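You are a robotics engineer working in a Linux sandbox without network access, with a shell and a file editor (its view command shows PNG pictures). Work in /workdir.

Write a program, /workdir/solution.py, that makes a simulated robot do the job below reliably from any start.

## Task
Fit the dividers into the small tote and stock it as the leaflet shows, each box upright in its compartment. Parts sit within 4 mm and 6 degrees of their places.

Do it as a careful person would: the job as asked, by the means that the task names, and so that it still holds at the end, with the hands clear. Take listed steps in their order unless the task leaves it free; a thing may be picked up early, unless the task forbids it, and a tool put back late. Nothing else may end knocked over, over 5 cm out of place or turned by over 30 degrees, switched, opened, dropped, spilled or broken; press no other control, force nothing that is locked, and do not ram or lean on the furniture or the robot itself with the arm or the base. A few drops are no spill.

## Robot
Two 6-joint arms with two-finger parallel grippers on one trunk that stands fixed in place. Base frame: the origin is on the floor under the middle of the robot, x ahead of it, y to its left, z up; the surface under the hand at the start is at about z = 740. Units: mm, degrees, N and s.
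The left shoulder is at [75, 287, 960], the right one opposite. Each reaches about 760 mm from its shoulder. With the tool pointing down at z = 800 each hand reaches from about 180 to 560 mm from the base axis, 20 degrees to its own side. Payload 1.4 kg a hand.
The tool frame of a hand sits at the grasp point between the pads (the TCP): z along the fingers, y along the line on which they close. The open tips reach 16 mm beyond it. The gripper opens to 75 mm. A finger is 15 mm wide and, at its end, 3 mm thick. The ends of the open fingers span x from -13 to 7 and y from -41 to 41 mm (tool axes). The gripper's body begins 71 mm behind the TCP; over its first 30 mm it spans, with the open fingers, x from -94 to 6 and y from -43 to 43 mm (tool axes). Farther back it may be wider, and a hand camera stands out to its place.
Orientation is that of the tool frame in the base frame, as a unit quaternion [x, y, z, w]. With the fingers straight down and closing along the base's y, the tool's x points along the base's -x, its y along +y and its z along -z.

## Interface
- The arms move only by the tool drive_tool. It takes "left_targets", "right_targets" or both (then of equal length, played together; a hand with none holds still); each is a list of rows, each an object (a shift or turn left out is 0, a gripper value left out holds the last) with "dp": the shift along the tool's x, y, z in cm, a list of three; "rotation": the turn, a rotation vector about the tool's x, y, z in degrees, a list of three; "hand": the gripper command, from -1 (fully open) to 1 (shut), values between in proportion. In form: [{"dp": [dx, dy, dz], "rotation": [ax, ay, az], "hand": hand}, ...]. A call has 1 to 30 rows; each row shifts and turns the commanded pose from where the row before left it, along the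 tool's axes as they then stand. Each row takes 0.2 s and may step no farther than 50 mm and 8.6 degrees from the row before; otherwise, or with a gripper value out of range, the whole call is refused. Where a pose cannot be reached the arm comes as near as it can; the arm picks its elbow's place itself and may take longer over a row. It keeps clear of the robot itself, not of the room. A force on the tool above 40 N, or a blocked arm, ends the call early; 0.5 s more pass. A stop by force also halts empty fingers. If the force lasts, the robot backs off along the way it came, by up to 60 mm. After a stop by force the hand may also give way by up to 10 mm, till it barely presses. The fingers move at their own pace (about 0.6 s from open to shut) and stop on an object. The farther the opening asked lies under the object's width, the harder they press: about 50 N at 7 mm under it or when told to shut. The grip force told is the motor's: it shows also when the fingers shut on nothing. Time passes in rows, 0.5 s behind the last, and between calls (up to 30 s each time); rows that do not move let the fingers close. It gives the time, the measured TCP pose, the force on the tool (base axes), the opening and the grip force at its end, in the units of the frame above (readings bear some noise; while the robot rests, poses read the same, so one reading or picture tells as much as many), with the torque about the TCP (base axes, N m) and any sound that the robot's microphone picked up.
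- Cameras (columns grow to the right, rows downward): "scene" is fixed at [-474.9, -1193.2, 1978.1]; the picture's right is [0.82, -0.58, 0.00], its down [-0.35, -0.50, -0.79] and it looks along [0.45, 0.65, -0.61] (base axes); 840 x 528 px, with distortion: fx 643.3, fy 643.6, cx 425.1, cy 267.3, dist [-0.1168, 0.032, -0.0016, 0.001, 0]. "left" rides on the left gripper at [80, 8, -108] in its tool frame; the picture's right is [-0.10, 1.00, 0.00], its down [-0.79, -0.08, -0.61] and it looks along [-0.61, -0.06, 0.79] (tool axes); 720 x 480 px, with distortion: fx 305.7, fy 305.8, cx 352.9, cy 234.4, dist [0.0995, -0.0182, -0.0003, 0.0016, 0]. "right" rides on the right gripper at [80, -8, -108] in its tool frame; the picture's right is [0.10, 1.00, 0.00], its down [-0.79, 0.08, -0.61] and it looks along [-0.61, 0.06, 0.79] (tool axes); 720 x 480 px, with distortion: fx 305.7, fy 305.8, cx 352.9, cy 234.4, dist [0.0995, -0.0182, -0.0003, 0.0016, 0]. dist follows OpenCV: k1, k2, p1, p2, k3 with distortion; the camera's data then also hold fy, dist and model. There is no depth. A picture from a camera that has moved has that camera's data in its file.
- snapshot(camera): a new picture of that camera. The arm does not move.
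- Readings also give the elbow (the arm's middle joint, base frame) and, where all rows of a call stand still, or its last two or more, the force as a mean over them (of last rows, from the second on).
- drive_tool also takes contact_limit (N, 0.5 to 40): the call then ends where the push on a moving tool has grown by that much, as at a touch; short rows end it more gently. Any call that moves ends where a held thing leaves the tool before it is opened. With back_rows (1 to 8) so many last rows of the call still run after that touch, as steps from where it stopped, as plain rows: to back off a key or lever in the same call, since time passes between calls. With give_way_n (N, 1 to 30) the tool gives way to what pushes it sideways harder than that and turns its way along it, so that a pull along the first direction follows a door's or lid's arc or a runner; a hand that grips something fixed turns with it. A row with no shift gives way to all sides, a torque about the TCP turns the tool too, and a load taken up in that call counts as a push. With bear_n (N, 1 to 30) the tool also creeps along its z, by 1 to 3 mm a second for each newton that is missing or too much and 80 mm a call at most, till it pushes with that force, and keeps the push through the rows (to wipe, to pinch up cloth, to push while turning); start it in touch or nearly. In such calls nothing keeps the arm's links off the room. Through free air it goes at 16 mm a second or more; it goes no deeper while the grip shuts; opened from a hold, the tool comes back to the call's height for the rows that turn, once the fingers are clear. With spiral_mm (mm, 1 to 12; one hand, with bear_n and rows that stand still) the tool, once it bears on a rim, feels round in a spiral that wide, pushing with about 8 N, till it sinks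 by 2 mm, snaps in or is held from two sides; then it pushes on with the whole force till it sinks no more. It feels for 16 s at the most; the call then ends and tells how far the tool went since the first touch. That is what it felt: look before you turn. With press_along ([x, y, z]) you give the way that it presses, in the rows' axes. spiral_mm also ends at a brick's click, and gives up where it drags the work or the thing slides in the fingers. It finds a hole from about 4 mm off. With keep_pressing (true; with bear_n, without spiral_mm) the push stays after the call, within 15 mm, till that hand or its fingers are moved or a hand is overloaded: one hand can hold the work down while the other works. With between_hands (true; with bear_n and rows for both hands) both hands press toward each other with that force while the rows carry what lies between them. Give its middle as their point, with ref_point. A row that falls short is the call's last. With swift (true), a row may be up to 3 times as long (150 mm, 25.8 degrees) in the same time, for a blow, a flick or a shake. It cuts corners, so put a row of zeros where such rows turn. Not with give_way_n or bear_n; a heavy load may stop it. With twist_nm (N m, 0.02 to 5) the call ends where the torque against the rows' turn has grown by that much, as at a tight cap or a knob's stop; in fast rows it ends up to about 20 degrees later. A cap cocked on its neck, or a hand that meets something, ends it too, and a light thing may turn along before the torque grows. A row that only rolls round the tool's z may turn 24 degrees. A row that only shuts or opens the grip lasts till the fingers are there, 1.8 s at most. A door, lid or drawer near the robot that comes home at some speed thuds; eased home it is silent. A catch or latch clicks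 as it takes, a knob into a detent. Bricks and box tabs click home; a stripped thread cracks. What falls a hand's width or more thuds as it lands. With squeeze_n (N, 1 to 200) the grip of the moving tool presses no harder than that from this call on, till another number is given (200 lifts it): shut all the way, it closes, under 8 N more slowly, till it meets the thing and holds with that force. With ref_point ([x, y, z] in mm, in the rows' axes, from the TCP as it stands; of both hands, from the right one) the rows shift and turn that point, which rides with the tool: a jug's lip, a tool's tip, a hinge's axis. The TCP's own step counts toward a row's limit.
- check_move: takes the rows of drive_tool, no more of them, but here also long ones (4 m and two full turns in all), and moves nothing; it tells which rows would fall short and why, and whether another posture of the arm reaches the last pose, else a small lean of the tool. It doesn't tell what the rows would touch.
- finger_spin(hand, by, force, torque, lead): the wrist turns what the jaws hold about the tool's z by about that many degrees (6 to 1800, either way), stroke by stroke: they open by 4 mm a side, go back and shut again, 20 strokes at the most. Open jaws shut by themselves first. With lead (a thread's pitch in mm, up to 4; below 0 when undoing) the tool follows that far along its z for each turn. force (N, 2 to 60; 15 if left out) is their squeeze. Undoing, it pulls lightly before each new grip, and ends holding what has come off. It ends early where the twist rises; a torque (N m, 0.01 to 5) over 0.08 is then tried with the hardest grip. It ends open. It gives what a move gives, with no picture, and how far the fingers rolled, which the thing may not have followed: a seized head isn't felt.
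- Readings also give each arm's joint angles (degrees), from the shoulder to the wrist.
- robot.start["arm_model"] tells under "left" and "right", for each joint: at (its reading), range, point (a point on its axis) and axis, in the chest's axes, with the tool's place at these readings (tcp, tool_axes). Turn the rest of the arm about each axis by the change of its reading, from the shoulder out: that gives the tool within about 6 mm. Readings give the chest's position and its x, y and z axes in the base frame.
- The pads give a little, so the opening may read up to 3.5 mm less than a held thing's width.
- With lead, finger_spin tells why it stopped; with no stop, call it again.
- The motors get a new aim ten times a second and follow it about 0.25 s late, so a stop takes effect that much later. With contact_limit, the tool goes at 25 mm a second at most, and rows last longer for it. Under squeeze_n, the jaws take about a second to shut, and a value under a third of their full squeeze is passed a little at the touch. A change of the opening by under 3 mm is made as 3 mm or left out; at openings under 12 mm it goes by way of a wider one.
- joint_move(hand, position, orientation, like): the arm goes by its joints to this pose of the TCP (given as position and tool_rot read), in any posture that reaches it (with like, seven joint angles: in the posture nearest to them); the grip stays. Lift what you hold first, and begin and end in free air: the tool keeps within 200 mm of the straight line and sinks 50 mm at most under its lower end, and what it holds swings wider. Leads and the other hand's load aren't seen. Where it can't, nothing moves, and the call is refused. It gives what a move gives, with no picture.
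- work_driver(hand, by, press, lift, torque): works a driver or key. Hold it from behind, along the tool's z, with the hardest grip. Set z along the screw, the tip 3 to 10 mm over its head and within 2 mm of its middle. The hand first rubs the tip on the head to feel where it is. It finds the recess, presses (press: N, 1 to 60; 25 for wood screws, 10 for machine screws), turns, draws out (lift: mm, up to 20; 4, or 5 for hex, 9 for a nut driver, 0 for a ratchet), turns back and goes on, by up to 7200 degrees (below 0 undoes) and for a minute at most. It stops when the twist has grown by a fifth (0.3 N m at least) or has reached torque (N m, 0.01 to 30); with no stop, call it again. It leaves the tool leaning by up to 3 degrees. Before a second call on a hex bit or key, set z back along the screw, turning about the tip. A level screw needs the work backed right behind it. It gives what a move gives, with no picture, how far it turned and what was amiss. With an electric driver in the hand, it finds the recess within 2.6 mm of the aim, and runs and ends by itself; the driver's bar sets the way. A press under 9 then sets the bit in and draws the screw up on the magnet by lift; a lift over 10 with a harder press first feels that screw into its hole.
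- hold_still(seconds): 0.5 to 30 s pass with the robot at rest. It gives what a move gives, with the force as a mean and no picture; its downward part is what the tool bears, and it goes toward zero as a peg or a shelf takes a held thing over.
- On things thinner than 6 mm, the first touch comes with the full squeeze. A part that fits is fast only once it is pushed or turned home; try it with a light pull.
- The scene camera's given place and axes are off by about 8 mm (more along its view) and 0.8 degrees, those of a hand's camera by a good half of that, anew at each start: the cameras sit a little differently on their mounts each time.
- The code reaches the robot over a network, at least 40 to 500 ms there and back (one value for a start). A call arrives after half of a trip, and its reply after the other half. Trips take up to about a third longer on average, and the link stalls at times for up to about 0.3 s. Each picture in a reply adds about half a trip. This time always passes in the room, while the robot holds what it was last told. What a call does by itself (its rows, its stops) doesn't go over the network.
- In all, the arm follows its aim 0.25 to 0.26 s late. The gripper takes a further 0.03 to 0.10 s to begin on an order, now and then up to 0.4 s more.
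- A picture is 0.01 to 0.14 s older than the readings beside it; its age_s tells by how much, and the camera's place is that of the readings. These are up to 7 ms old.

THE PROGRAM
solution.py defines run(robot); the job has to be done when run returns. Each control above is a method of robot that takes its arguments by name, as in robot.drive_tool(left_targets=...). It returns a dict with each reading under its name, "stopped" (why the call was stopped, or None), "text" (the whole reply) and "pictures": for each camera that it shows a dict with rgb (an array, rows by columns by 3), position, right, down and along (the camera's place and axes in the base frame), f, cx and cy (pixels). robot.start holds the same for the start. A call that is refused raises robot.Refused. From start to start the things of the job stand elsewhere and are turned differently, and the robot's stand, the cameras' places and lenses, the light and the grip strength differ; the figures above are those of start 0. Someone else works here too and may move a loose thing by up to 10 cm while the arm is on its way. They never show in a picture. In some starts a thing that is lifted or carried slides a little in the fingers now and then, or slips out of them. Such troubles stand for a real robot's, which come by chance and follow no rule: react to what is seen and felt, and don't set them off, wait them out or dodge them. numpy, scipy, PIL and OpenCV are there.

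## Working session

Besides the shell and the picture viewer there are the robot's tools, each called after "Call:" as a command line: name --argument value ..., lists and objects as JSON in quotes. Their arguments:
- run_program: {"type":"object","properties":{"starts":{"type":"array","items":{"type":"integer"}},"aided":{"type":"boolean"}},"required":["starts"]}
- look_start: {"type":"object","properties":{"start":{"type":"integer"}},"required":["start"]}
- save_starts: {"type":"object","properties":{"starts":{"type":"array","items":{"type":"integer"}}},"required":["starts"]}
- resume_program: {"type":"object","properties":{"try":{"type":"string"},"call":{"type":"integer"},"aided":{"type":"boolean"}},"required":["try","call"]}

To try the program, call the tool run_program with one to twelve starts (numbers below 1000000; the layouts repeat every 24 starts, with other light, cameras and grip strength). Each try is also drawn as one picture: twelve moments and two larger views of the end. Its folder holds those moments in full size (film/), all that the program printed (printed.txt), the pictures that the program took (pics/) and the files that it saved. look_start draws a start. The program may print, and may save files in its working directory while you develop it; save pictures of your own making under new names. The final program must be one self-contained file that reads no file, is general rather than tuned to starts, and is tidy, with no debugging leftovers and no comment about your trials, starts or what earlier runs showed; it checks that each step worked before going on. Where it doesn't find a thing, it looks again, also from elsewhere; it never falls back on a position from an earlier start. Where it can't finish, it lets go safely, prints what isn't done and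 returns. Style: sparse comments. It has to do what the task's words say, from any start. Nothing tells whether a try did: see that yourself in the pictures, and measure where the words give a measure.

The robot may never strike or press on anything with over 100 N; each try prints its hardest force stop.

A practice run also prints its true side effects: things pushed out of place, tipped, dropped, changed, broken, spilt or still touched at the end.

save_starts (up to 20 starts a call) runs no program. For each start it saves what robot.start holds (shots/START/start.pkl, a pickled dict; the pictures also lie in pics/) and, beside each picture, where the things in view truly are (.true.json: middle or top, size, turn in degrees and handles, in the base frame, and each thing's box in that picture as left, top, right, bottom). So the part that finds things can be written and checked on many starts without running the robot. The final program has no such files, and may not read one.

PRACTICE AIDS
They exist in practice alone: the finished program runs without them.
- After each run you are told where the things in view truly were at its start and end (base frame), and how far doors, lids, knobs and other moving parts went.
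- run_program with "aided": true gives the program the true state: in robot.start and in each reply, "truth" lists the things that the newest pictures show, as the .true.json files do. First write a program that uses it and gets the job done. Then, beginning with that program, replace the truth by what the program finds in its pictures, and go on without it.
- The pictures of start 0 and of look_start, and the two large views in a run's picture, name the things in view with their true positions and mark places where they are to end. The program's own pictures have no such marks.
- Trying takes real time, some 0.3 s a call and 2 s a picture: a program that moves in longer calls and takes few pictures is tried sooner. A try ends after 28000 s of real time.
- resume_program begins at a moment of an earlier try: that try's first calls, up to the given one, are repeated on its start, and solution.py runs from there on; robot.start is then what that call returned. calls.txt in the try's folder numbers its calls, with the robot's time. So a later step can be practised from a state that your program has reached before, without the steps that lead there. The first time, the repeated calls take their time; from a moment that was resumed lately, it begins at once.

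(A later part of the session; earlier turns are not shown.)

```bash
cd /workdir; cat mod/j_do.py
```

```text
# ---------------------------------------------------------------- handling

RIM = 35 - FLOOR


class Handler(Planner):
    def steer(self, arm, target, error, tries, watchers=(), leash=10, free=True):
        """Corrects the tool toward target() until the pictures put error() at 1 or less; False if it stays far off."""
        def astray():
            return norm((target() - arm.pose())[:3, 3]) > leash

        for _ in range(tries):
            for _ in range(2):
                if error() > 0.8 and not astray():
                    arm.settle(target(), free)
            for watcher in (*watchers, arm):
                self.look(watcher)
            note("steer", round(error(), 2), to_twist(inverse(target()) @ arm.pose()))
            if error() <= 1 or astray():
                break
        return error() < 2.5 and not astray()

    def widest(self, arm, thing, T, tool):
        """The widest opening that leaves the fingers some room beside the thing at T, and that room."""
        openings = openings_for(thing.kind, inverse(T) @ tool)
        rooms = arm.clearance([arm.reach(tool)] * len(openings), self.obstacles(but=[thing]), openings,
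                              between=thing.solids(T))
        return openings[np.argmax(np.minimum(rooms, 4) > min(rooms.max(), 4) - 0.3)], rooms.max()

    @staticmethod
    def grips(arm, thing):
        """Whether the fingers press on something as wide as the thing."""
        facing = abs(arm.pose()[:3, 1] @ thing.pose()[:3, :3])
        width = 2 * thing.shape.half[np.argmax(facing)]
        widest = 2 * thing.shape.half @ facing if thing.kind in BOXES else width
        return arm.grip_force > 2 and (width - 5 < arm.opening < widest + 3 if width > 10 else 0.8 < arm.opening < 3.2)

    def holding(self, arm):
        return arm.held is not None and self.grips(arm, arm.held)

    def approach(self, arm, thing, grasp):
        """Brings the open fingers round a thing."""
        planned = thing.pose()

        def target(off=0):
            if thing not in self.world.things or norm(to_twist(inverse(planned) @ thing.pose())) > 8 + 17 * thing.held:
                raise Mishap(f"the {thing.name} is not where it was")
            return pose(off * way_out(thing.pose() @ grasp)) @ thing.pose() @ grasp

        def error():
            return max(abs(to_twist(inverse(target()) @ arm.pose())) / (3, 1.8, 2.5, 1.2, 1.5, 1.2))

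        arm.set_opening(self.widest(arm, thing, planned, target())[0])
        self.travel(arm, arm.reach(arm.raised(target(), max(CRUISE - target()[2, 3], 45) + 20 * thing.held, way_out(target()))))
        if not self.find(arm, thing):
            self.setbacks.append((arm, target()))
            if not thing.held:
                self.world.lose(thing)
            raise Mishap(f"the {thing.name} is not seen at its place")
        if self.widest(arm, thing, thing.pose(), target())[1] < -1 - 4 * thing.fallen:
            raise Mishap(f"there is no room to take the {thing.name}")
        arm.glide(target(28))
        self.look(arm)
        arm.glide(target())
        if not self.steer(arm, target, error, 3, leash=12):
            self.setbacks.append((arm, target()))
            raise Mishap(f"the fingers do not get round the {thing.name}")

    def grip(self, arm, thing, grasp):
        self.approach(arm, thing, grasp)
        seen = inverse(arm.pose()) @ thing.pose()
        arm.set_opening(0, squeeze_n=20 if arm.opening > 50 else 200)
        note("grip", arm.opening)
        if not self.grips(arm, thing):
            self.setbacks.append((arm, arm.pose()))
            raise Mishap(f"the {thing.name} is not in the grip")
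        self.world.take_up(arm, thing, seen)

    def check_hold(self, arm):
        """Finds in pictures how the load sits in the fingers; the other hand's camera helps out if need be."""
        thing = arm.held
        for slack, helped in (((1.5, 1.5, 0.15), False), ((3, 3, 0.3), False), ((0, 0, 0), True), ((8, 8, 5), True)):
            if not self.holding(arm):
                break
            thing.loosen(thing.leeway(*slack))
            seen = thing in (self.inspect(thing.corners(), [arm.partner]) if helped else self.look(arm))
            note("hold", arm.opening, to_twist(inverse(thing.local())), helped)
            if helped:
                self.park(arm.partner)
            if seen:
                return
        raise Mishap(f"the {thing.name} has slipped")

    def check_tote(self, arm):
        """Makes sure of the tote before a load goes down into it."""
        if not self.in_view(self.world.tote):
            before, seen = self.world.tote.pose(), self.inspect_tote(arm.partner)
            note("CHECK tote", self.world.tote in seen)
            self.park(arm.partner)
            if self.world.tote not in seen or norm(to_twist(inverse(before) @ self.world.tote.pose())) > 6:
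                raise Mishap("the tote is not where it was")

    def hoist(self, arm):
        """Lifts the load until it clears everything that stands on the table."""
        arm.lift(max(TABLE + 112 - arm.held.corners()[:, 2].min(), 0))
        self.check_hold(arm)

    def let_go(self, arm, T):
        opening = self.widest(arm, arm.held, T, arm.pose())[0]
        self.world.set_free(arm, T)
        arm.set_opening(opening)
        arm.withdraw()
        self.look(arm)

    def facing(self, arm, goal):
        """The like turn of a goal that suits the arm's present hold best, or None."""
        thing = arm.held
        cost = self.strain(arm, thing, goal, inverse(thing.local())[None], 80, least=-2)[0]
        return goal @ turns_of(thing.kind)[np.argmin(cost)] if cost.min() < np.inf else None

    def follower(self, goal):
        """A function that gives the goal, which moves with the tote if it lies in it."""
        local = inverse(self.world.tote.pose()) @ goal
        return (lambda: self.world.tote.pose() @ local) if self.world.over_tote(goal[:3, 3]) else (lambda: goal)

    def set_box(self, arm, goal, from_above=True):
        box, place = arm.held, self.follower(goal)

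        def tool(rise):
            return shift(z=rise) @ place() @ inverse(box.local())

        def miss(rise):
            """The twist from the place to the box, along the table's axes."""
            middle = pose(place()[:3, 3])
            return to_twist(inverse(shift(z=rise) @ middle) @ box.pose() @ inverse(place()) @ middle)

        def stage(rise, tolerance, tries, speed, leash=10):
            arm.glide(tool(rise), speed)
            box.loosen(box.leeway(0.4, 0.4, 0.04))
            if not self.steer(arm, lambda: tool(rise), lambda: max(abs(miss(rise)) / tolerance), tries, leash=leash):
                raise Mishap(f"the {box.name} does not go down to its place")

        if from_above:
            self.travel(arm, arm.reach(arm.raised(tool(RIM + 14), 32)))
            self.check_hold(arm)
            if self.world.over_tote(goal[:3, 3]):
                self.check_tote(arm)
            stage(RIM + 7, (2, 2, 3, 1.5, 1.5, 2), 4, 15, leash=25)
            if self.world.over_tote(goal[:3, 3]):
                self.check_tote(arm)
            stage(RIM - 18, (2.5, 2.5, 4, 1.5, 1.5, 2), 2, 6)
        stage(5, (1.1, 1.3, 2, 1, 1, 1.5), 3, 12)
        for depth in (1, 2, 3.5):
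            arm.settle(tool(-depth), free=False)
            if miss(0)[2] < 0.7:
                break
        note("down", miss(0))
        self.let_go(arm, pose(place()[:3, 3]) @ from_twist(miss(0) * ON_TABLE) @ pose(rotation=place()[:3, :3]))
        note("SET", misfit(box.kind, box.pose(), place()))

    def watch(self, arm, place):
        """Brings the other hand's camera to where it sees both ends of the divider and of its place."""
        divider, watcher = arm.held, arm.partner
        half = divider.shape.half[0]
        marks = apply(place, np.vstack([grid((-half, half), [0], RIM + np.array([-22, 8, 38])),
                                        grid((-half - 6, half + 6), (-25, 25), [38])]))

        def worth(eyes, visible):
            sight = eyes - marks.mean(0)
            return visible.mean(1) ** 6 * (1 - norm(sight) / 800) * (0.4 + abs(sight @ place[:3, 1]) / norm(sight))

        sweep = np.vstack([arm.bulk(), arm.bulk(arm.reach(place @ inverse(divider.local())))])
        q, rating, visible = self.viewpoint(watcher, marks, worth, (150, 380), sweep, 8000)
        note("watch", rating, visible * 1)
        self.travel(watcher, q)
        divider.loosen(divider.leeway(1, 1, 0.15))
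        if not self.find(watcher, divider):
            raise Mishap(f"the {divider.name} is not seen over the tote")

    def insert(self, arm, goal):
        """Tips one end of a divider in, slides it to the wall, levels it and lowers it home."""
        divider, watcher, place = arm.held, arm.partner, self.follower(goal)
        half = divider.shape.half[0]

        def placed(rise, dip=0, slide=0):
            return place() @ shift(low * slide, 0, rise - 30) @ turn(Y, low * np.degrees(dip / half)) @ shift(z=30)

        def tool(*where):
            return placed(*where) @ inverse(divider.local())

        def ends(*where):
            """Where the two bottom corners are from their places, the low one first."""
            corners = np.array([[low * half, 0, -30], [-low * half, 0, -30]])
            return (apply(divider.pose(), corners) - apply(placed(*where), corners)) @ place()[:3, :3] * [low, 1, 1]

        def go(*where, free=False):
            arm.glide(tool(*where), 8, free=free)
            self.world.tote.loosen((0.7, 0.7, 0, 0, 0, 0.3))
            divider.loosen((0.4, 0.2, 0.4, 0.2, 0.4, 0.1))

        def stage(where, tolerance, tries, free=False):
            go(*where, free=free)
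            arrived = self.steer(arm, lambda: tool(*where), lambda: (abs(ends(*where)) / tolerance).max(),
                                 tries, [watcher], 25 if free else 11, free)
            note("ends", where, ends(*where).ravel())
            if not arrived or not self.in_view(self.world.tote):
                raise Mishap(f"the {divider.name} does not go into its slots")

        def ease(end):
            outward = end * place()[:3, 0] @ unit(place()[:3, 3] - arm.stand.anchor[:3, 3])
            return min(joint_margin(arm.joints_for(tool(RIM + 12, 7, -2))), 8) + 2 * outward

        eases = {}
        for low in (-1, 1):
            eases[low] = ease(low)
        low = max(eases, key=eases.get)
        self.travel(arm, arm.reach(arm.raised(tool(RIM + 12, 7, -2), 18)))
        self.check_hold(arm)
        self.check_tote(arm)
        self.watch(arm, place())
        stage((RIM + 12, 7, -2), (1.2, 1.5, 2.5), 5, free=True)
        for press in (2.5, 4, 6):
            stage((RIM + 1, 7, -2), (1.8, 2, 3), 2)
            stage((RIM + 1, 7, 0.5), (1.5, 1.5, 2.5), 2)
            go(RIM - 12, 0, press)
            self.look(watcher)
            self.look(arm)
            note("level", press, ends(RIM - 12).ravel())
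            if ends(RIM - 12)[:, 2].max() < 6:
                break
            go(RIM + 3, 7)
        else:
            raise Mishap(f"the {divider.name} stays on the rim")
        stage((36, 0, 0), (4, 1.5, 4), 2)
        stage((12, 0, 0), (4, 3, 4), 2)
        stage((-2, 0, 0), (4, 3, 3.5), 2)
        note("home", ends(0).ravel())
        self.let_go(arm, divider.pose())
        self.look(watcher)
        note("SEATED", ends(0).ravel())

    def hand_over(self, giver, goal):
        """Passes a divider to the other arm, and returns that."""
        divider, taker = giver.held, giver.partner
        self.park(taker)
        offer, grasp = self.plan_handover(giver, goal)
        note("HANDOVER", offer, to_twist(grasp))
        self.travel(giver, offer)
        self.check_hold(giver)
        self.grip(taker, divider, grasp)
        giver.set_opening(min(giver.opening + 24, 75))
        giver.withdraw()
        self.park(giver)
        return taker

    def drag(self, move):
        """Moves a stand over the table by one of its dividers."""
        arm, divider, start = move.arm, move.thing, move.thing.pose()
        riders = [thing for thing in self.world.of_kind(divider.kind)
                  if thing is not divider and not thing.parent and not thing.fallen]
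        self.take(move)
        before = divider.pose()
        try:
            goal = move.goal @ inverse(start) @ arm.pose()
            arm.glide(goal, 4)
            arm.settle(goal)
        finally:
            twist = to_twist(inverse(start) @ divider.pose() @ inverse(before) @ start) * ON_TABLE
            D = start @ from_twist(twist) @ inverse(start)
            note("dragged", twist, to_twist(inverse(start) @ move.goal))
            for rider in riders:
                rider.attach(None, D @ rider.pose(), (3, 3, 0.1, 0.05, 0.05, 3))
            place, half = self.world.stands[divider.kind]
            self.world.stands[divider.kind] = D @ place, half
            self.let_go(arm, D @ start)

    def take(self, move):
        self.park(move.arm.partner)
        self.grip(move.arm, move.thing, move.grasp)

    def nudge(self, move):
        """Sets a box right within its compartment."""
        self.take(move)
        self.set_box(move.arm, nearest_turn(move.thing.kind, move.thing.pose(), move.goal), from_above=False)

    def deliver(self, thing, place, handover=False):
        """Brings a held thing to place(), with a few tries."""
        for tries_left in (2, 1, 0):
            try:
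                self.hoist(thing.parent)
                for _ in range(3 * (thing.kind in DIVIDERS)):
                    if handover or self.facing(thing.parent, place()) is None:
                        self.hoist(self.hand_over(thing.parent, place()))
                        handover = False
                goal = self.facing(thing.parent, place())
                if goal is None:
                    raise Mishap(f"the {thing.name} cannot be brought to its place in this hold")
                return (self.set_box if thing.kind in BOXES else self.insert)(thing.parent, goal)
            except Mishap as mishap:
                note("RETRY", mishap)
                if not (tries_left and thing.held and self.holding(thing.parent)):
                    raise
                self.clear(thing.parent.partner)

    def carry(self, move):
        self.errand = self.follower(move.goal)
        self.take(move)
        self.deliver(move.thing, self.errand, move.handover)

    def put_down(self, arm):
        """Sets a box that could not be delivered on a free spot of the table."""
        box, near = arm.held, arm.pose()[:2, 3] * [0.7, 1]
        for spot in (*self.free_spots(box, near), *self.free_spots(box, near, lying=True)):
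            if self.facing(arm, spot) is not None:
                return self.deliver(box, lambda: spot)
        raise Mishap(f"there is no place to put the {box.name} down")

    def clear(self, arm):
        """Opens a hand that bears no load, and takes it away from what it touched."""
        if arm.grip_force > 2:
            arm.set_opening(min(arm.opening + 16, 75))
        load = arm.partner.held
        if arm.pose()[2, 3] < CRUISE or load and gap(arm.pose()[:3, 3], load.solids()) < 30:
            arm.withdraw()


# ---------------------------------------------------------------- the job

class Job(Handler):
    def __init__(self, robot):
        super().__init__(robot)
        self.drags, self.corrections, self.studied = collections.Counter(), collections.Counter(), set()
        self.inspected, self.focus = False, None

    def note_stands(self):
        for kind in DIVIDERS:
            poses = np.array([thing.pose() for thing in self.world.of_kind(kind) if not thing.parent and not thing.fallen])
            if len(poses) == COUNTS[kind]:
                self.world.stands[kind] = (pose([*poses[:, :2, 3].mean(0), TABLE + 11], poses[0, :3, :3]),
                                           np.array([68, 22 * len(poses) - 8, 11]))

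    def well_placed(self, slot):
        thing = self.occupant(slot)
        if thing is None:
            return False
        twist = misfit(thing.kind, thing.pose(), self.place_of(slot))
        if thing.kind in BOXES:
            return norm(twist[:2]) < 2.9 and twist[2] < 3 and norm(twist[3:]) < 4.5
        return abs(twist[1]) < 3.2 and twist[2] + abs(np.radians(twist[4])) * thing.shape.half[0] < 4

    def correct(self, slot):
        """Sets right what stands askew in a slot; False if there is nothing to do or it has been tried enough."""
        thing = self.occupant(slot)
        if thing is None or self.well_placed(slot) or self.corrections[thing] >= 3:
            return False
        self.corrections[thing] += 0.25
        for arm in sorted(self.arms, key=lambda arm: arm.sign * thing.pose()[1, 3]):
            self.park(arm.partner)
            self.inspect(apply(thing.pose(), thing.shape.half * CORNERS[1::2] * [1, 1, 1.1]), [arm])
            if thing is not self.occupant(slot) or self.well_placed(slot):
                return True
        self.corrections[thing] += 0.75
        self.focus, move = thing.pose(), self.best_move(thing, self.place_of(slot), {})
        note("CORRECT", thing.kind, move.cost, misfit(thing.kind, thing.pose(), move.goal))
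        if move.arm:
            (self.nudge if thing.kind in BOXES else self.carry)(move)
        return True

    def fill(self, slots):
        kind = slots[0][0]
        move = self.plan_drag(kind, slots) if kind in self.world.stands and self.drags[kind] < 3 else NO_MOVE
        if move.arm:
            note("DRAG", kind, move.arm.side, move.cost, to_twist(move.grasp), move.goal[:3, 3])
            self.focus = move.thing.pose()
            self.drag(move)
            self.drags[kind] += 1
            return
        move = self.plan(slots)
        if not move.arm:
            raise Mishap(f"no way is found to fill the place of a {kind} one")
        note("MOVE", move.thing.kind, move.arm.side, move.cost, to_twist(move.grasp), to_twist(move.thing.pose()), move.goal[:3, 3], move.handover)
        self.focus = move.thing.pose()
        self.carry(move)

    def study(self, thing):
        """Looks at a fallen thing from several sides, to learn how it lies and which end is its top."""
        self.studied.add(thing)
        for look in range(4):
            if thing in self.world.things and (look < 1 or thing.top_proof < 8):
                self.inspect(thing.corners())

    def advance(self):
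        """Does the next thing; False when nothing is left to do."""
        if self.world.missing() or not self.world.surveyed:
            self.survey()
            if self.world.missing():
                raise Mishap("not found: " + ", ".join(self.world.missing()))
        for thing in self.world.things:
            if thing.fallen and thing not in self.studied:
                self.study(thing)
                return True
        self.note_stands()
        for step in STEPS:
            empty = [slot for slot in step if not self.occupant(slot)]
            if any(map(self.correct, step)) or empty and (self.fill(empty) or True):
                self.inspected = False
                return True
        if self.inspected:
            return False
        for arm in self.arms:
            self.park(arm.partner)
            self.inspect_tote(arm)
        self.inspected = True
        return True

    def recover(self):
        """Empties the hands, takes them clear and looks at the place of the mishap."""
        for arm in self.arms:
            if arm.held and not self.holding(arm):
                self.focus = arm.held.pose()
                self.world.lose(arm.held)
                arm.held = None
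                self.look(arm)
            if not arm.held:
                self.clear(arm)
        for arm in self.arms:
            if arm.held and arm.held.kind in BOXES:
                self.put_down(arm)
            elif arm.held:
                self.deliver(arm.held, self.errand, handover=True)
        if self.focus is not None:
            middle, self.focus = self.focus[:3, 3] * [1, 1, 0], None
            self.inspect(middle + grid((-90, 90), (-90, 90), [TABLE + 40]), ranges=(250, 400))

    def wind_up(self):
        """Lowers and lets go what is still held, and takes both arms clear."""
        for arm in sorted(self.arms, key=lambda arm: arm.held is not None):
            if self.holding(arm):
                with contextlib.suppress(Mishap):
                    arm.glide(shift(z=TABLE + 1 - arm.held.corners()[:, 2].min()) @ arm.pose(), 5, contact_limit=10)
            arm.held = None
            with contextlib.suppress(Mishap):
                self.clear(arm)
                self.park(arm)

    def do(self):
        for arm in self.arms:
            self.world.see(arm, self.robot.start["pictures"][arm.side])
        troubled, patience, best = False, 10, 0
        while patience > 0:
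            try:
                if troubled:
                    self.recover()
                troubled, patience = False, patience - 0.25
                if not self.advance():
                    break
                filled = sum(self.occupant(slot) is not None for slot in SLOTS)
                if filled > best:
                    patience, best = 10, filled
            except Mishap as mishap:
                note("MISHAP", mishap)
                print(mishap)
                troubled, patience = True, patience - 1
        self.wind_up()
        undone = [kind for kind, local in SLOTS if not (self.world.of_kind("tote") and self.well_placed((kind, local)))]
        print("Not in place: " + ", ".join(undone) if undone else "The tote is divided and stocked.")


def run(robot):
    Job(robot).do()
```

```bash
cd /workdir; cat mod/g_arm.py mod/h_job.py mod/i_plan.py
```

```text
# ---------------------------------------------------------------- moving

DITHER = np.outer([*np.linspace(2.4, 0.7, 20) * (-1) ** np.arange(20), 0], FRICTION * [1, 1, -1, 1, 1, 1])
CRUISE = 868
PARKED = np.array([-35, -12, 105, 70, 90, 0.0])
# What the robot keeps clear of by its own readings: its plate, its column and the arms' feet.
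TRUNK = [(shift(30, 0, 830), np.array([139, 440, 36])), (shift(0, 0, 1200), np.array([65, 65, 500])),
         *[(shift(60, y, 930), np.array([68, 68, 70])) for y in (-300, 300)]]


def way_out(T):
    """The direction in which open fingers come and go: upward along their pads, or else straight back."""
    straight = (abs(T[..., 2, 1:2]) > 0.5) | (T[..., 2, 3:] > CRUISE)
    return np.where(straight, -T[..., :3, 2], unit(Z - T[..., 2, 1:2] * T[..., :3, 1]))


class Mishap(Exception):
    """A step did not go as planned; the job takes stock and goes on."""


class Arm(Limb):
    def __init__(self, robot, state, side):
        super().__init__(state, side, robot.start)
        self.robot, self.grip_force, self.partner, self.sees = robot, 0, None, set()
        self.aim, self.bias, self.rows_since_sync = self.q, np.zeros(6), np.inf

    def read(self, reply):
        for arm in (self, self.partner):
            arm.moved_to(arm.joints_read(reply))
            arm.opening, arm.grip_force = reply[arm.side + "_opening"], reply[arm.side + "_finger_force"]

    def send(self, rows, **options):
        for k in range(0, len(rows), 30):
            reply = self.robot.drive_tool(**{self.side + "_targets": rows[k:k + 30]}, **options)
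            self.read(reply)
            trouble = reply["stopped"] or next((key for key in reply if "out of reach" in key), None)
            if trouble:
                self.aim, self.bias, self.rows_since_sync = self.q, np.zeros(6), np.inf
                raise Mishap(f"{self.side} arm: {trouble}")
        self.rows_since_sync += len(rows)

    def resync(self):
        """Makes the commanded pose known: rows only add to it, and their errors add up."""
        T = forward(self.sign, self.aim)
        try:
            self.read(self.robot.joint_move(hand=self.side, position=T[:3, 3].tolist(),
                                            orientation=Rotation.from_matrix(T[:3, :3]).as_quat().tolist(),
                                            like=np.insert(self.aim, 2, 0).tolist()))
            self.rows_since_sync = 0
        except self.robot.Refused:
            note("REFUSED resync")
            pass

    def drive(self, waypoints, speed=40, **options):
        """Goes through joint waypoints, in rows of at most speed mm."""
        if self.rows_since_sync == np.inf:
            self.resync()
        path = [self.aim]
        for q in waypoints:
            way = forward(self.sign, np.linspace(path[-1], q, 9))
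            steps = to_twist(inverse(way[:-1]) @ way[1:])
            count = 8 * max(norm(steps[:, :3]).max() / speed, norm(steps[:, 3:]).max() / min(speed / 5, 8))
            path += list(np.linspace(path[-1], q, 1 + max(1, int(np.ceil(count))))[1:])
        poses = forward(self.sign, np.array(path))
        self.aim = path[-1]
        self.send([{"dp": (step[:3] / 10).tolist(), "rotation": step[3:].tolist()}
                   for step in to_twist(inverse(poses[:-1]) @ poses[1:])], **options)

    def set_opening(self, opening, **options):
        self.send([{"hand": float(np.clip(1 - opening / 37.5, -1, 1))}, {}], **options)

    def reach(self, T):
        q = self.joints_for(T)
        if np.min(joint_margin(q)) < -0.5:
            raise Mishap(f"out of the {self.side} arm's reach")
        return q

    def raised(self, T, height, direction=Z):
        """The pose off T by that height, or as far as the arm reaches."""
        rises = pose(np.outer(np.linspace(0, height, 25), direction)) @ T
        return rises[np.cumprod(joint_margin(self.joints_for(rises[1:])) > 2).sum()]

    def glide(self, T, speed=15, dither=DITHER, free=True, **options):
        """Goes in a straight line, leading each joint by its friction, and comes to rest there."""
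        start = self.pose()
        twist = to_twist(inverse(start) @ T)
        count = int(np.ceil(max(norm(twist[:3]) / speed, norm(twist[3:]) * 5 / speed, 1)))
        line = np.vstack([self.q, self.reach(start @ from_twist(np.arange(1, count + 1)[:, None] / count * twist))])
        lead = FRICTION * np.clip(np.diff(line, axis=0) / 0.2, -1, 1) * 0.8
        self.drive([*(line[1:] + lead + self.bias), *(line[-1] + self.bias + dither)], **options)
        if len(dither) and free:
            self.learn(line[-1])

    def settle(self, T, free=True):
        """Shakes the joints free of their friction at a pose nearby."""
        q = self.reach(T)
        self.drive(q + self.bias + DITHER)
        if free:
            self.learn(q)

    def learn(self, q):
        """Takes a miss in free air into the bias; less of what mere friction may explain."""
        def limited(change, most):
            twist = to_twist(inverse(forward(self.sign, q)) @ forward(self.sign, q + change))
            return change * most / max(norm(twist[:3]), 6 * norm(twist[3:]), most)

        miss = limited(q - self.q, 18)
        self.bias = limited(self.bias + 0.9 * miss - 0.45 * np.clip(miss, -0.4 * FRICTION, 0.4 * FRICTION), 35)

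    def lift(self, height, direction=Z, speed=15):
        self.glide(self.raised(self.pose(), height, direction), speed, DITHER[:0])

    def withdraw(self):
        """Takes the open fingers away from what stands between them."""
        self.bias, direction = np.zeros(6), way_out(self.pose())
        self.lift(26, direction, 8)
        self.lift(max(CRUISE - self.pose()[2, 3], 35), direction)

    def clearance(self, q, solids, opening=None, load=None, between=(), other=None):
        """The room in mm around the arm at each row of joints; the fingers may touch the solids between them."""
        q, opening = np.atleast_2d(q), self.opening if opening is None else opening
        slight = np.concatenate([finger_points(opening, side) for side in (-1, 1)] + ([] if load is None else [load]), -2)
        true, read = self.frames(q), with_tool(link_frames(self.sign, q))
        centres, points = self.ball_centres(true), apply(true[:, 6], slight)
        radii, hand = self.balls[:, 3] + np.where(self.links < 3, 10, 4), self.links > 2
        rooms = [np.minimum(gap(centres, [*solids, *between]), centres[..., 2] - TABLE) - radii,
                 np.minimum(gap(points, solids, 35), points[..., 2] - TABLE),
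                 gap(self.ball_centres(read)[:, hand], TRUNK) - radii[hand] + 10,
                 gap(apply(read[:, 6], slight), TRUNK, 35)]
        if other is not None:
            rooms.append((norm(centres[:, :, None] - other[:, :3]) - other[:, 3]).min(2) - radii - 15)
            rooms.append((norm(points[:, ::3, None] - other[:, :3]) - other[:, 3]).min(2) - 15)
        return np.hstack(rooms).min(1)

    def load(self):
        return apply(self.held.local(), thinned(SHAPES[self.held.kind].edges[:, 0], 90)) if self.held else None

    def bulk(self, q=None, loaded=True):
        """Balls (x, y, z, radius) that take in the arm and, with the smallest radius, its fingers and load."""
        frames = self.frames(self.q if q is None else q)
        slight = np.vstack([finger_points(self.opening, side)[::4] for side in (-1, 1)]
                           + ([self.load()[::2]] if self.held and loaded else []))
        return np.vstack([np.column_stack([self.ball_centres(frames), self.balls[:, 3]]),
                          np.column_stack([apply(frames[6], slight), np.full(len(slight), 4)])])

    def route(self, goal, solids, other):
        """Joint waypoints that keep the arm and its load clear on the way to the goal, or None."""
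        def room(q):
            return self.clearance(q, solids, load=self.load(), other=other)

        ends = np.array([self.q, goal])
        tools, rooms = self.pose(ends), room(ends)

        def free(a, b):
            way = np.linspace(a, b, 2 + int(abs(b - a).max() / 3))
            off = norm(self.pose(way)[:, None, :3, 3] - tools[:, :3, 3])
            return (room(way) >= np.minimum((rooms - 3 + 0.15 * off).min(1), 22)).all()

        if free(self.q, goal):
            return [goal]
        inward = (self.stand.anchor[:3, 3] - tools[:, :3, 3]) * [1, 1, 0]
        for attempt in range(200):
            raised = pose(inward * RNG.uniform(-0.002 * attempt, min(0.02 * attempt, 0.5), (2, 1))
                          + Z * RNG.uniform(20, 60 + 2 * attempt, (2, 1)))
            vias = self.joints_for(raised @ tools) + RNG.normal(size=(2, 6)) * max(attempt - 30, 0) / 8
            if joint_margin(vias).min() > 3 and free(self.q, vias[0]) and free(vias[1], goal):
                middle = vias.mean(0) + (PARKED - vias.mean(0)) * [0, 1, 1, 0, 0, 0] * RNG.uniform(0.2, 1)
                if free(*vias):
                    return [*vias, goal]
                if free(vias[0], middle) and free(middle, vias[1]):
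                    return [vias[0], middle, vias[1], goal]
        return None


# ---------------------------------------------------------------- going places and looking

def slab(top):
    """The space over the whole table up to that height."""
    return shift(520, 0, TABLE), np.array([400, 800, top - TABLE])


class Cell:
    def __init__(self, robot):
        self.robot, state = robot, Filter(46)
        self.arms = [Arm(robot, state, side) for side in ("right", "left")]
        self.arms[0].partner, self.arms[1].partner = self.arms[::-1]
        self.world = World(state, self.arms)

    def obstacles(self, but=()):
        solids = self.world.solids(but=[*but, *(arm.held for arm in self.arms)])
        solids += [stand for kind, stand in self.world.stands.items() if kind not in but]
        if not self.world.surveyed:
            solids.append(slab(870))
        if not self.world.of_kind("leaflet"):
            solids.append((shift(800, 0, TABLE), np.array([200, 380, 280])))
        return solids

    def travel(self, arm, goal):
        """Goes to these joints, if it can above all that someone may have moved unseen."""
        solids, other = self.obstacles(), arm.partner.bulk()
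        high = arm.clearance([arm.q, goal], [slab(828)], load=arm.load()).min() > 0
        way = high and arm.route(goal, [*solids, slab(828)], other) or arm.route(goal, solids, other)
        if not way:
            raise Mishap(f"no free way for the {arm.side} arm")
        arm.bias, arm.sees = arm.bias * 0.5, set()
        arm.drive(way, 28 if arm.held else 42)
        if arm.rows_since_sync > 200:
            arm.resync()

    def park(self, arm):
        if abs(arm.aim - PARKED).max() > 1:
            self.travel(arm, PARKED)

    def look(self, arm):
        """Takes a picture, and returns the things that it shows where they are thought to be."""
        shares = self.world.see(arm, self.robot.snapshot(camera=arm.side)["pictures"][arm.side])
        arm.sees = {thing for thing, share in shares.items() if share > 0.6 - 0.05 * thing.held}
        return arm.sees

    def find(self, arm, thing):
        """Looks for a thing where it should be; if it is not seen, again with less trust in it and in the arm."""
        for slack in (0.3, 0.8, 0):
            if thing in self.look(arm):
                return True
            arm.doubt(slack)
            if thing in self.world.things:
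                thing.loosen(thing.leeway(6 * slack, 6 * slack))
        return False

    def in_view(self, thing):
        return any(thing in arm.sees for arm in self.arms)

    def viewpoint(self, arm, targets, worth, ranges, other=None, count=3000):
        """Joints from which the camera has the best view; worth(eyes, visible) rates each candidate."""
        azimuth, slant = RNG.uniform(-180, 180, count), RNG.uniform(5, 60, count)
        aims = targets[RNG.integers(len(targets), size=(count, 3))]
        aims = np.where(RNG.random((count, 1)) < 0.5, aims.mean(1), aims[:, 0])
        cameras = (pose(aims) @ turn(Z, azimuth) @ turn(X, 180 + slant) @ shift(z=-RNG.uniform(*ranges, count))
                   @ turn(Z, RNG.normal(0, 20, count)) @ turn(X, -RNG.uniform(15, 30, count)))
        joints = arm.joints_for(cameras @ inverse(arm.camera.local()))
        reached = joint_margin(joints) > 8
        joints, cameras = joints[reached], cameras[reached]
        other = arm.partner.bulk() if other is None else other
        eyes = cameras[:, :3, 3]
        visible = arm.lens.locate(apply(inverse(cameras), targets), arm.lens.cover(arm.outline(arm.camera)[:3], 14, rim=16))[1]
        visible &= ~hidden(eyes, targets, self.world.solids(but=[limb.held for limb in self.arms]))
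        sight = targets - eyes[:, None]
        for *centre, radius in other[other[:, 3] > 4]:
            along = np.clip((sight * (centre - eyes[:, None])).sum(-1) / (sight ** 2).sum(-1), 0, 1)
            visible &= norm(eyes[:, None] + along[..., None] * sight - centre) > radius + 5
        rating = worth(eyes, visible) * (1 - abs(joints - arm.q).max(1) / 900)
        order = np.argsort(-rating)
        for best in (order[k:k + 25] for k in range(0, len(order), 25)):
            roomy = arm.clearance(joints[best], self.obstacles(), load=arm.load(), other=other) > 25
            if roomy.any():
                return joints[best[roomy][0]], rating[best[roomy][0]], visible[best[roomy][0]]
        return arm.q, 0, np.zeros(len(targets), bool)

    def inspect(self, points, arms=None, ranges=(170, 400)):
        """Looks at these points, all in one picture if it can, with the arm that sees them best."""
        def worth(eyes, visible):
            return visible.mean(1) ** 4 * (1 - norm(eyes - points.mean(0)) / 1200)

        options = [(*self.viewpoint(arm, points, worth, ranges), arm) for arm in arms or self.arms]
        q, _, _, arm = max(options, key=lambda option: option[1])
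        self.travel(arm, q)
        return self.look(arm)

    def inspect_tote(self, arm):
        return self.inspect(apply(self.world.tote.pose(), CORNERS[1::2] * [105, 155, 60]), [arm], (220, 400))

    def survey(self):
        """Looks over the table until everything has been seen."""
        spots = grid(range(180, 830, 45), range(-680, 580, 45), [830])
        unseen = np.ones(len(spots))

        def in_range(eyes):
            return norm(spots - eyes[:, None]) < np.minimum(500, 1.7 * (eyes[:, 2:] - 830))

        for turn_number in range(30):
            arm = self.arms[turn_number // 4 % 2]
            if len(self.world.album) >= 10:
                self.world.calibrate()
            searching = self.world.calibrated
            if searching and not self.world.missing():
                break
            self.park(arm.partner)
            leads = [lead for lead in self.world.leads if lead[0] in self.world.missing()]
            if searching and turn_number % 2 == 0 and leads:
                kind, T = leads[-1 - turn_number // 2 % len(leads)]
                self.inspect(apply(T, 1.15 * SHAPES[kind].top), ranges=(220, 450))
                continue

            def worth(eyes, visible):
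                return (visible * in_range(eyes)) @ unseen

            q, _, visible = self.viewpoint(arm, spots, worth, (260, 420))
            self.travel(arm, q)
            self.look(arm)
            unseen[visible & in_range(arm.camera.pose()[None, :3, 3])[0]] *= 0.3
        self.world.close_survey()


# ---------------------------------------------------------------- planning

Move = collections.namedtuple("Move", "cost arm thing grasp goal handover", defaults=[False])
NO_MOVE = Move(np.inf, None, None, None, None)
EASY, HARD = 15, 40


def cheapest(moves):
    return min([NO_MOVE, *moves], key=lambda move: move.cost)


def grasps_from_above(pitches, alongs, levels, scale):
    """Tool poses whose fingertips reach down to the levels, and what speaks against each."""
    pitch, along, level = grid(pitches, alongs, levels).T
    tip = 15 * np.cos(np.radians(pitch)) + 6 * abs(np.sin(np.radians(pitch)))
    return shift(along, 0, level + tip) @ pointing(0, pitch), (along / scale) ** 2 + (pitch / 20) ** 2


def grasps_of(kind, any_side=False):
    """Tool poses in a thing's frame, and what speaks against each."""
    half = SHAPES[kind].half
    if kind in BOXES:
        grasps, costs = grasps_from_above((-20, -10, 0, 10, 20, 30, 37, 44, 51, 58, 65, 71), (0, -6, -12, -17), [half[2] - 22], 6)
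        more, extra = grasps_from_above(range(-90, 91, 9), [0], (-8, 6), 6)
        extra = 3 + extra / 10
    else:
        alongs = np.arange(24 - half[0], half[0] - 22, 7)
        grasps, costs = grasps_from_above((-40, -30, -20, -10, 0, 10, 20, 30, 37, 44, 51, 58), alongs, [half[2] - 22], 28)
        more, extra = grasps_from_above(range(-20, 41, 10), alongs[::2], (-3, -8), 28)
        more, extra = turn(X, 90) @ more, 12 + 2 * extra
    if not any_side:
        return grasps, costs
    grasps, costs = np.concatenate([grasps, more]), np.concatenate([costs, extra])
    return np.concatenate([grasps, turn(X, 180) @ grasps]), np.tile(costs, 2)


def crowding(grasps):
    """What speaks against a grasp of a divider if the other hand is to take it by the middle."""
    hand = apply(grasps, np.array([(0, 0, 0), (-94, 0, -60), (90, 0, -120)]))[..., 0]
    return (np.maximum(45 - (hand * np.sign(hand[..., :1])).min(-1), 0) / 14) ** 2


def openings_for(kind, grasp):
    """How far the fingers may open beside a thing, the widest first."""
    width = 2 * abs(grasp[..., :3, 1]) @ SHAPES[kind].half
    return np.minimum(width[..., None] + (23, 18, 14, 10), 75)


class Planner(Cell):
    def __init__(self, robot):
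        super().__init__(robot)
        self.setbacks, self.errand, self.first_stands = [], None, {}

    def place_of(self, slot):
        return self.world.tote.pose() @ slot[1]

    def occupant(self, slot):
        """The thing that stands in a slot, well or not."""
        for thing in self.world.of_kind(slot[0]):
            twist = misfit(thing.kind, thing.pose(), self.place_of(slot))
            if not thing.held and norm(twist[:3]) < 20 and norm(twist[3:]) < 25:
                return thing
        return None

    def loose(self):
        placed = [self.occupant(slot) for slot in SLOTS]
        return [thing for thing in self.world.things if thing not in placed and thing.kind in (*BOXES, *DIVIDERS)]

    def strain(self, arm, thing, T, grasps, rise, but=(), least=1, askew=0):
        """What it costs to have the thing at T in each grasp and each of its like turns; infinite where it cannot be."""
        tools = T @ turn(Z, askew) @ turns_of(thing.kind) @ grasps[:, None]
        rises = pose(way_out(tools)[:, :, None] * np.array([[0], [45], [rise]]))
        joints = arm.joints_for(rises @ tools[:, :, None])
        margin = joint_margin(joints).min(-1)
        able = margin > least + 2
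        cost = np.where(able, np.maximum(12 - margin, 0) / 2, np.inf)
        if self.world.over_tote(T[:3, 3]):  # an outstretched arm is unsteady
            cost[able] += (np.maximum(62 - joints[able][..., 2].min(-1), 0) / (9 if thing.kind in BOXES else 6)) ** 2
        if able.any():
            openings = openings_for(thing.kind, inverse(T) @ tools[able])[:, -1].repeat(2)
            room = arm.clearance(joints[able][:, :2].reshape(-1, 6), self.obstacles(but=[thing, *but]),
                                 openings, between=thing.solids(T)).reshape(-1, 2).min(1)
            cost[able] += np.where(room > least, np.maximum(7 - room, 0), np.inf)
        for limb, tool in self.setbacks:
            if limb is arm:
                off = inverse(tool) @ tools
                cost += 12 * np.exp(-(norm(off[..., :3, 3]) / 30) ** 2 - 12 * (3 - np.trace(off[..., :3, :3], 0, -2, -1)))
        return cost

    def best_move(self, thing, goal, memo, start=None, but=(), rise=88):
        """The cheapest way to bring a thing to a goal in one hold, as if the things in but were not there.

        Without a goal, it is the best hold for a handover. A box that cannot be taken squarely is taken askew.
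        """
        start = thing.pose() if start is None else start
        any_side = thing.fallen and (start[2, 2] < 0.95 or goal is None or goal[2, 2] < 0.95)
        grasps, costs = grasps_of(thing.kind, any_side)

        def strain(arm, T, height, least=1, askew=0):
            key = (arm, thing, T.tobytes(), height, askew, any_side, *but)
            if key not in memo:
                memo[key] = self.strain(arm, thing, T, grasps, height, but, least, askew)
            return memo[key]

        best = Move(np.inf, None, thing, None, goal)
        for askew, arm in itertools.product((0, -18, 18) if thing.kind in BOXES and not any_side else [0], self.arms):
            if best.cost < abs(askew) * 2:
                break
            picks = strain(arm, start, 45, -3 if thing.fallen and thing.kind in DIVIDERS else 1, askew)
            total = picks.min(1) + abs(askew) + costs * (1 + abs(askew) / 30)
            if total.min() < best.cost:
                total += crowding(grasps) - 0.6 * costs if goal is None else strain(arm, goal, rise).min(1)
                k = np.argmin(total)
                if total[k] < best.cost:
                    grasp = turn(Z, askew) @ turns_of(thing.kind)[np.argmin(picks[k])] @ grasps[k]
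                    best = Move(total[k], arm, thing, grasp, goal)
        return best

    def best_way(self, thing, goal, memo, start=None, but=()):
        """The best move to a goal; that of a divider may go by way of the other hand."""
        move = self.best_move(thing, goal, memo, start, but)
        if thing.kind in DIVIDERS and move.cost > 22:
            pick = self.best_move(thing, None, memo, start, but)
            if pick.cost + 22 < move.cost:
                return pick._replace(cost=pick.cost + 22, goal=goal, handover=True)
        return move

    def free_spots(self, box, near, away=None, lying=False):
        """Poses on the table with room around them for a box, the handiest first."""
        spots = grid(range(200, 581, 15), range(-560, 501, 15), [TABLE + 10])
        spots = spots[self.world.on_ground(spots, 20 + 20 * lying)]
        room = gap(spots, self.obstacles(but=[box]))
        free = (room > 52 + 18 * lying) & ~self.world.over_tote(spots) & (away is None or norm(spots[:, :2] - away) > 230)
        spots, room = spots[free], room[free]
        spots = spots[np.argsort(norm(spots[:, :2] - near) - 3 * room + RNG.uniform(0, 120, len(spots)))][:60]
        return (shift(spots[:, 0], spots[:, 1], TABLE + box.shape.half[0 if lying else 2])
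                @ turn(Z, RNG.uniform(-180, 180, len(spots))) @ turn(Y, 90 * lying))

    def relay(self, box, goal, stops, memo):
        """The first of two moves that bring a box to its goal by way of one of the stops."""
        found = []
        for stop in stops:
            first = self.best_move(box, stop, memo)
            cost = first.cost + 6 + (self.best_move(box, goal, memo, stop).cost if first.arm else 0)
            found += [first._replace(cost=cost)] * int(cost < np.inf)
            if len(found) > 5:
                break
        return cheapest(found)

    def detour(self, box, goal, memo):
        """The first move of a way over the table; a lying box may have to be turned before it can be stood up."""
        near = (goal + box.pose())[:2, 3] * [0.3, 0.5]
        stops = self.free_spots(box, near)
        best = self.relay(box, goal, stops, memo)
        for stop in stops[:8 * box.fallen]:
            best = best if best.arm else self.relay(box, stop, self.free_spots(box, near, lying=True)[:30], memo)
        return best

    def unblock(self, thing, goal, memo):
        """A move that takes away the box that hinders a thing most."""
        def cost(but):
            return self.best_way(thing, None if thing.fallen else goal, memo, but=but).cost

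        spot, found = thing.pose()[:2, 3], []
        for box in self.loose():
            if box.kind in BOXES and box is not thing and min(norm(box.pose()[:2, 3] - [spot, goal[:2, 3]])) < 220:
                if cost([box]) + 6 < cost([]):
                    away = cheapest(self.best_move(box, stop, memo)
                                    for stop in self.free_spots(box, box.pose()[:2, 3], spot)[:12])
                    found.append(away._replace(cost=away.cost + cost([box]) + 6 + HARD * thing.fallen))
        return cheapest(found)

    def assign(self, slots, memo):
        """A direct move for each of the slots; what has fallen is not left out."""
        moves = []
        for kind in dict.fromkeys(kind for kind, _ in slots):
            goals = [self.place_of(slot) for slot in slots if slot[0] == kind]
            things = [thing for thing in self.loose() if thing.kind == kind]
            table = [[self.best_way(thing, goal, memo) for thing in things] for goal in goals]
            moves += min(([row[k] for row, k in zip(table, order)]
                          for order in itertools.permutations(range(len(things)), min(len(goals), len(things)))),
                         key=lambda chosen: sum(min(move.cost, HARD) - 2 * HARD * move.thing.fallen for move in chosen))
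        return moves

    def plan(self, slots):
        """The next move: for what has fallen, or else for the slot that is hardest to fill."""
        memo = {}
        for move in sorted(self.assign(slots, memo), key=lambda move: (not move.thing.fallen, -move.cost)):
            if move.cost > EASY:
                move = cheapest([move, self.unblock(move.thing, move.goal, memo),
                                 self.detour(move.thing, move.goal, memo) if move.thing.kind in BOXES else NO_MOVE])
            if move.arm:
                return move
        return NO_MOVE

    def plan_drag(self, kind, slots):
        """A small move of a stand, by one of its dividers, that brings them all within easy reach; else NO_MOVE."""
        dividers = [thing for thing in self.world.of_kind(kind) if not thing.parent and not thing.fallen]
        (place, half), memo, others = self.world.stands[kind], {}, self.obstacles(but=[kind, *dividers])
        first = nearest_turn(kind, place, self.first_stands.setdefault(kind, place))
        points = np.vstack([apply(place, grid(*[np.linspace(-1, 1, 9)] * 2, [1]) * half)]
                           + [apply(divider.pose(), divider.shape.edges[::3, 0]) for divider in dividers])

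        def cost_after(D, divider):
            return min(self.best_way(divider, self.place_of(slot), memo, D @ divider.pose(), dividers).cost for slot in slots)

        dividers.sort(key=lambda divider: -cost_after(np.eye(4), divider))
        best = NO_MOVE._replace(cost=min(cost_after(np.eye(4), dividers[0]), 99) - 10 if dividers else 0)
        for _ in range(100 * (best.cost > 5)):
            twist = np.array([*turn(Z, RNG.uniform(0, 360))[:3, 0] * RNG.uniform(10, 38), 0, 0, RNG.uniform(-22, 22)])
            way = place @ from_twist(np.linspace(0.2, 1, 5)[:, None] * twist) @ inverse(place)
            total = to_twist(inverse(first) @ way[-1] @ place)
            if norm(total[:3]) > 40 or abs(total[5]) > 24 or gap(apply(way, points), others).min() < min(8, gap(points, others).min()):
                continue
            cost = 0
            for divider in dividers:
                if cost < best.cost:
                    cost = max(cost, cost_after(way[-1], divider) + norm(twist) / 20)
            for divider in dividers * int(cost < best.cost):
                move = self.best_move(divider, way[-1] @ divider.pose(), memo, but=dividers, rise=45)
                if cost + move.cost / 5 < best.cost:
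                    best = move._replace(cost=cost + move.cost / 5)
        return best if best.arm else NO_MOVE

    def plan_handover(self, giver, goal):
        """The joints at which one arm offers its divider, and the grasp in which the other takes it."""
        divider, taker, solids, count = giver.held, giver.partner, self.obstacles(), 4000
        grasps, costs = grasps_of(divider.kind)
        costs = np.minimum(costs + self.strain(taker, divider, goal, grasps, 88).min(1),
                           HARD + 0.4 * costs + crowding(grasps))
        grasps = (turns_of(divider.kind) @ grasps[np.argsort(costs), None]).reshape(-1, 4, 4)
        back = shift(z=(0, -65))
        tools = (pose(RNG.uniform((240, -140, 900), (460, 140, 1050), (count, 3)))
                 @ pointing(RNG.uniform(-180, 180, count), RNG.uniform(0, 100, count)) @ turn(Z, RNG.uniform(-120, 120, count)))
        offers = giver.joints_for(tools[:, None] @ back)
        margins = joint_margin(offers).min(1)
        offered, offers, margins = tools[margins > 12] @ divider.local(), offers[margins > 12], margins[margins > 12]
        for grasp in grasps:
            takes = taker.joints_for((offered @ grasp)[:, None] @ back)
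            margin = np.minimum(margins, joint_margin(takes).min(1)) * ((offered @ grasp)[:, 2, 3] > CRUISE + 25)
            for k in np.argsort(-1 * (margin > 12) * (np.minimum(margin, 25) + 10 * offered[:, 2, 2]))[:3]:
                if (margin[k] > 12
                        and taker.clearance(takes[k], solids, 26, between=divider.solids(offered[k]),
                                            other=giver.bulk(offers[k, 0], loaded=False)).min() > 8
                        and giver.clearance(offers[k], solids, 75, other=taker.bulk(takes[k, 0])).min() > 0
                        and giver.clearance(offers[k, 0], [*solids, slab(828)], load=giver.load())[0] > 10):
                    return offers[k, 0], grasp
        raise Mishap(f"no way is found to hand the {divider.name} over")
```

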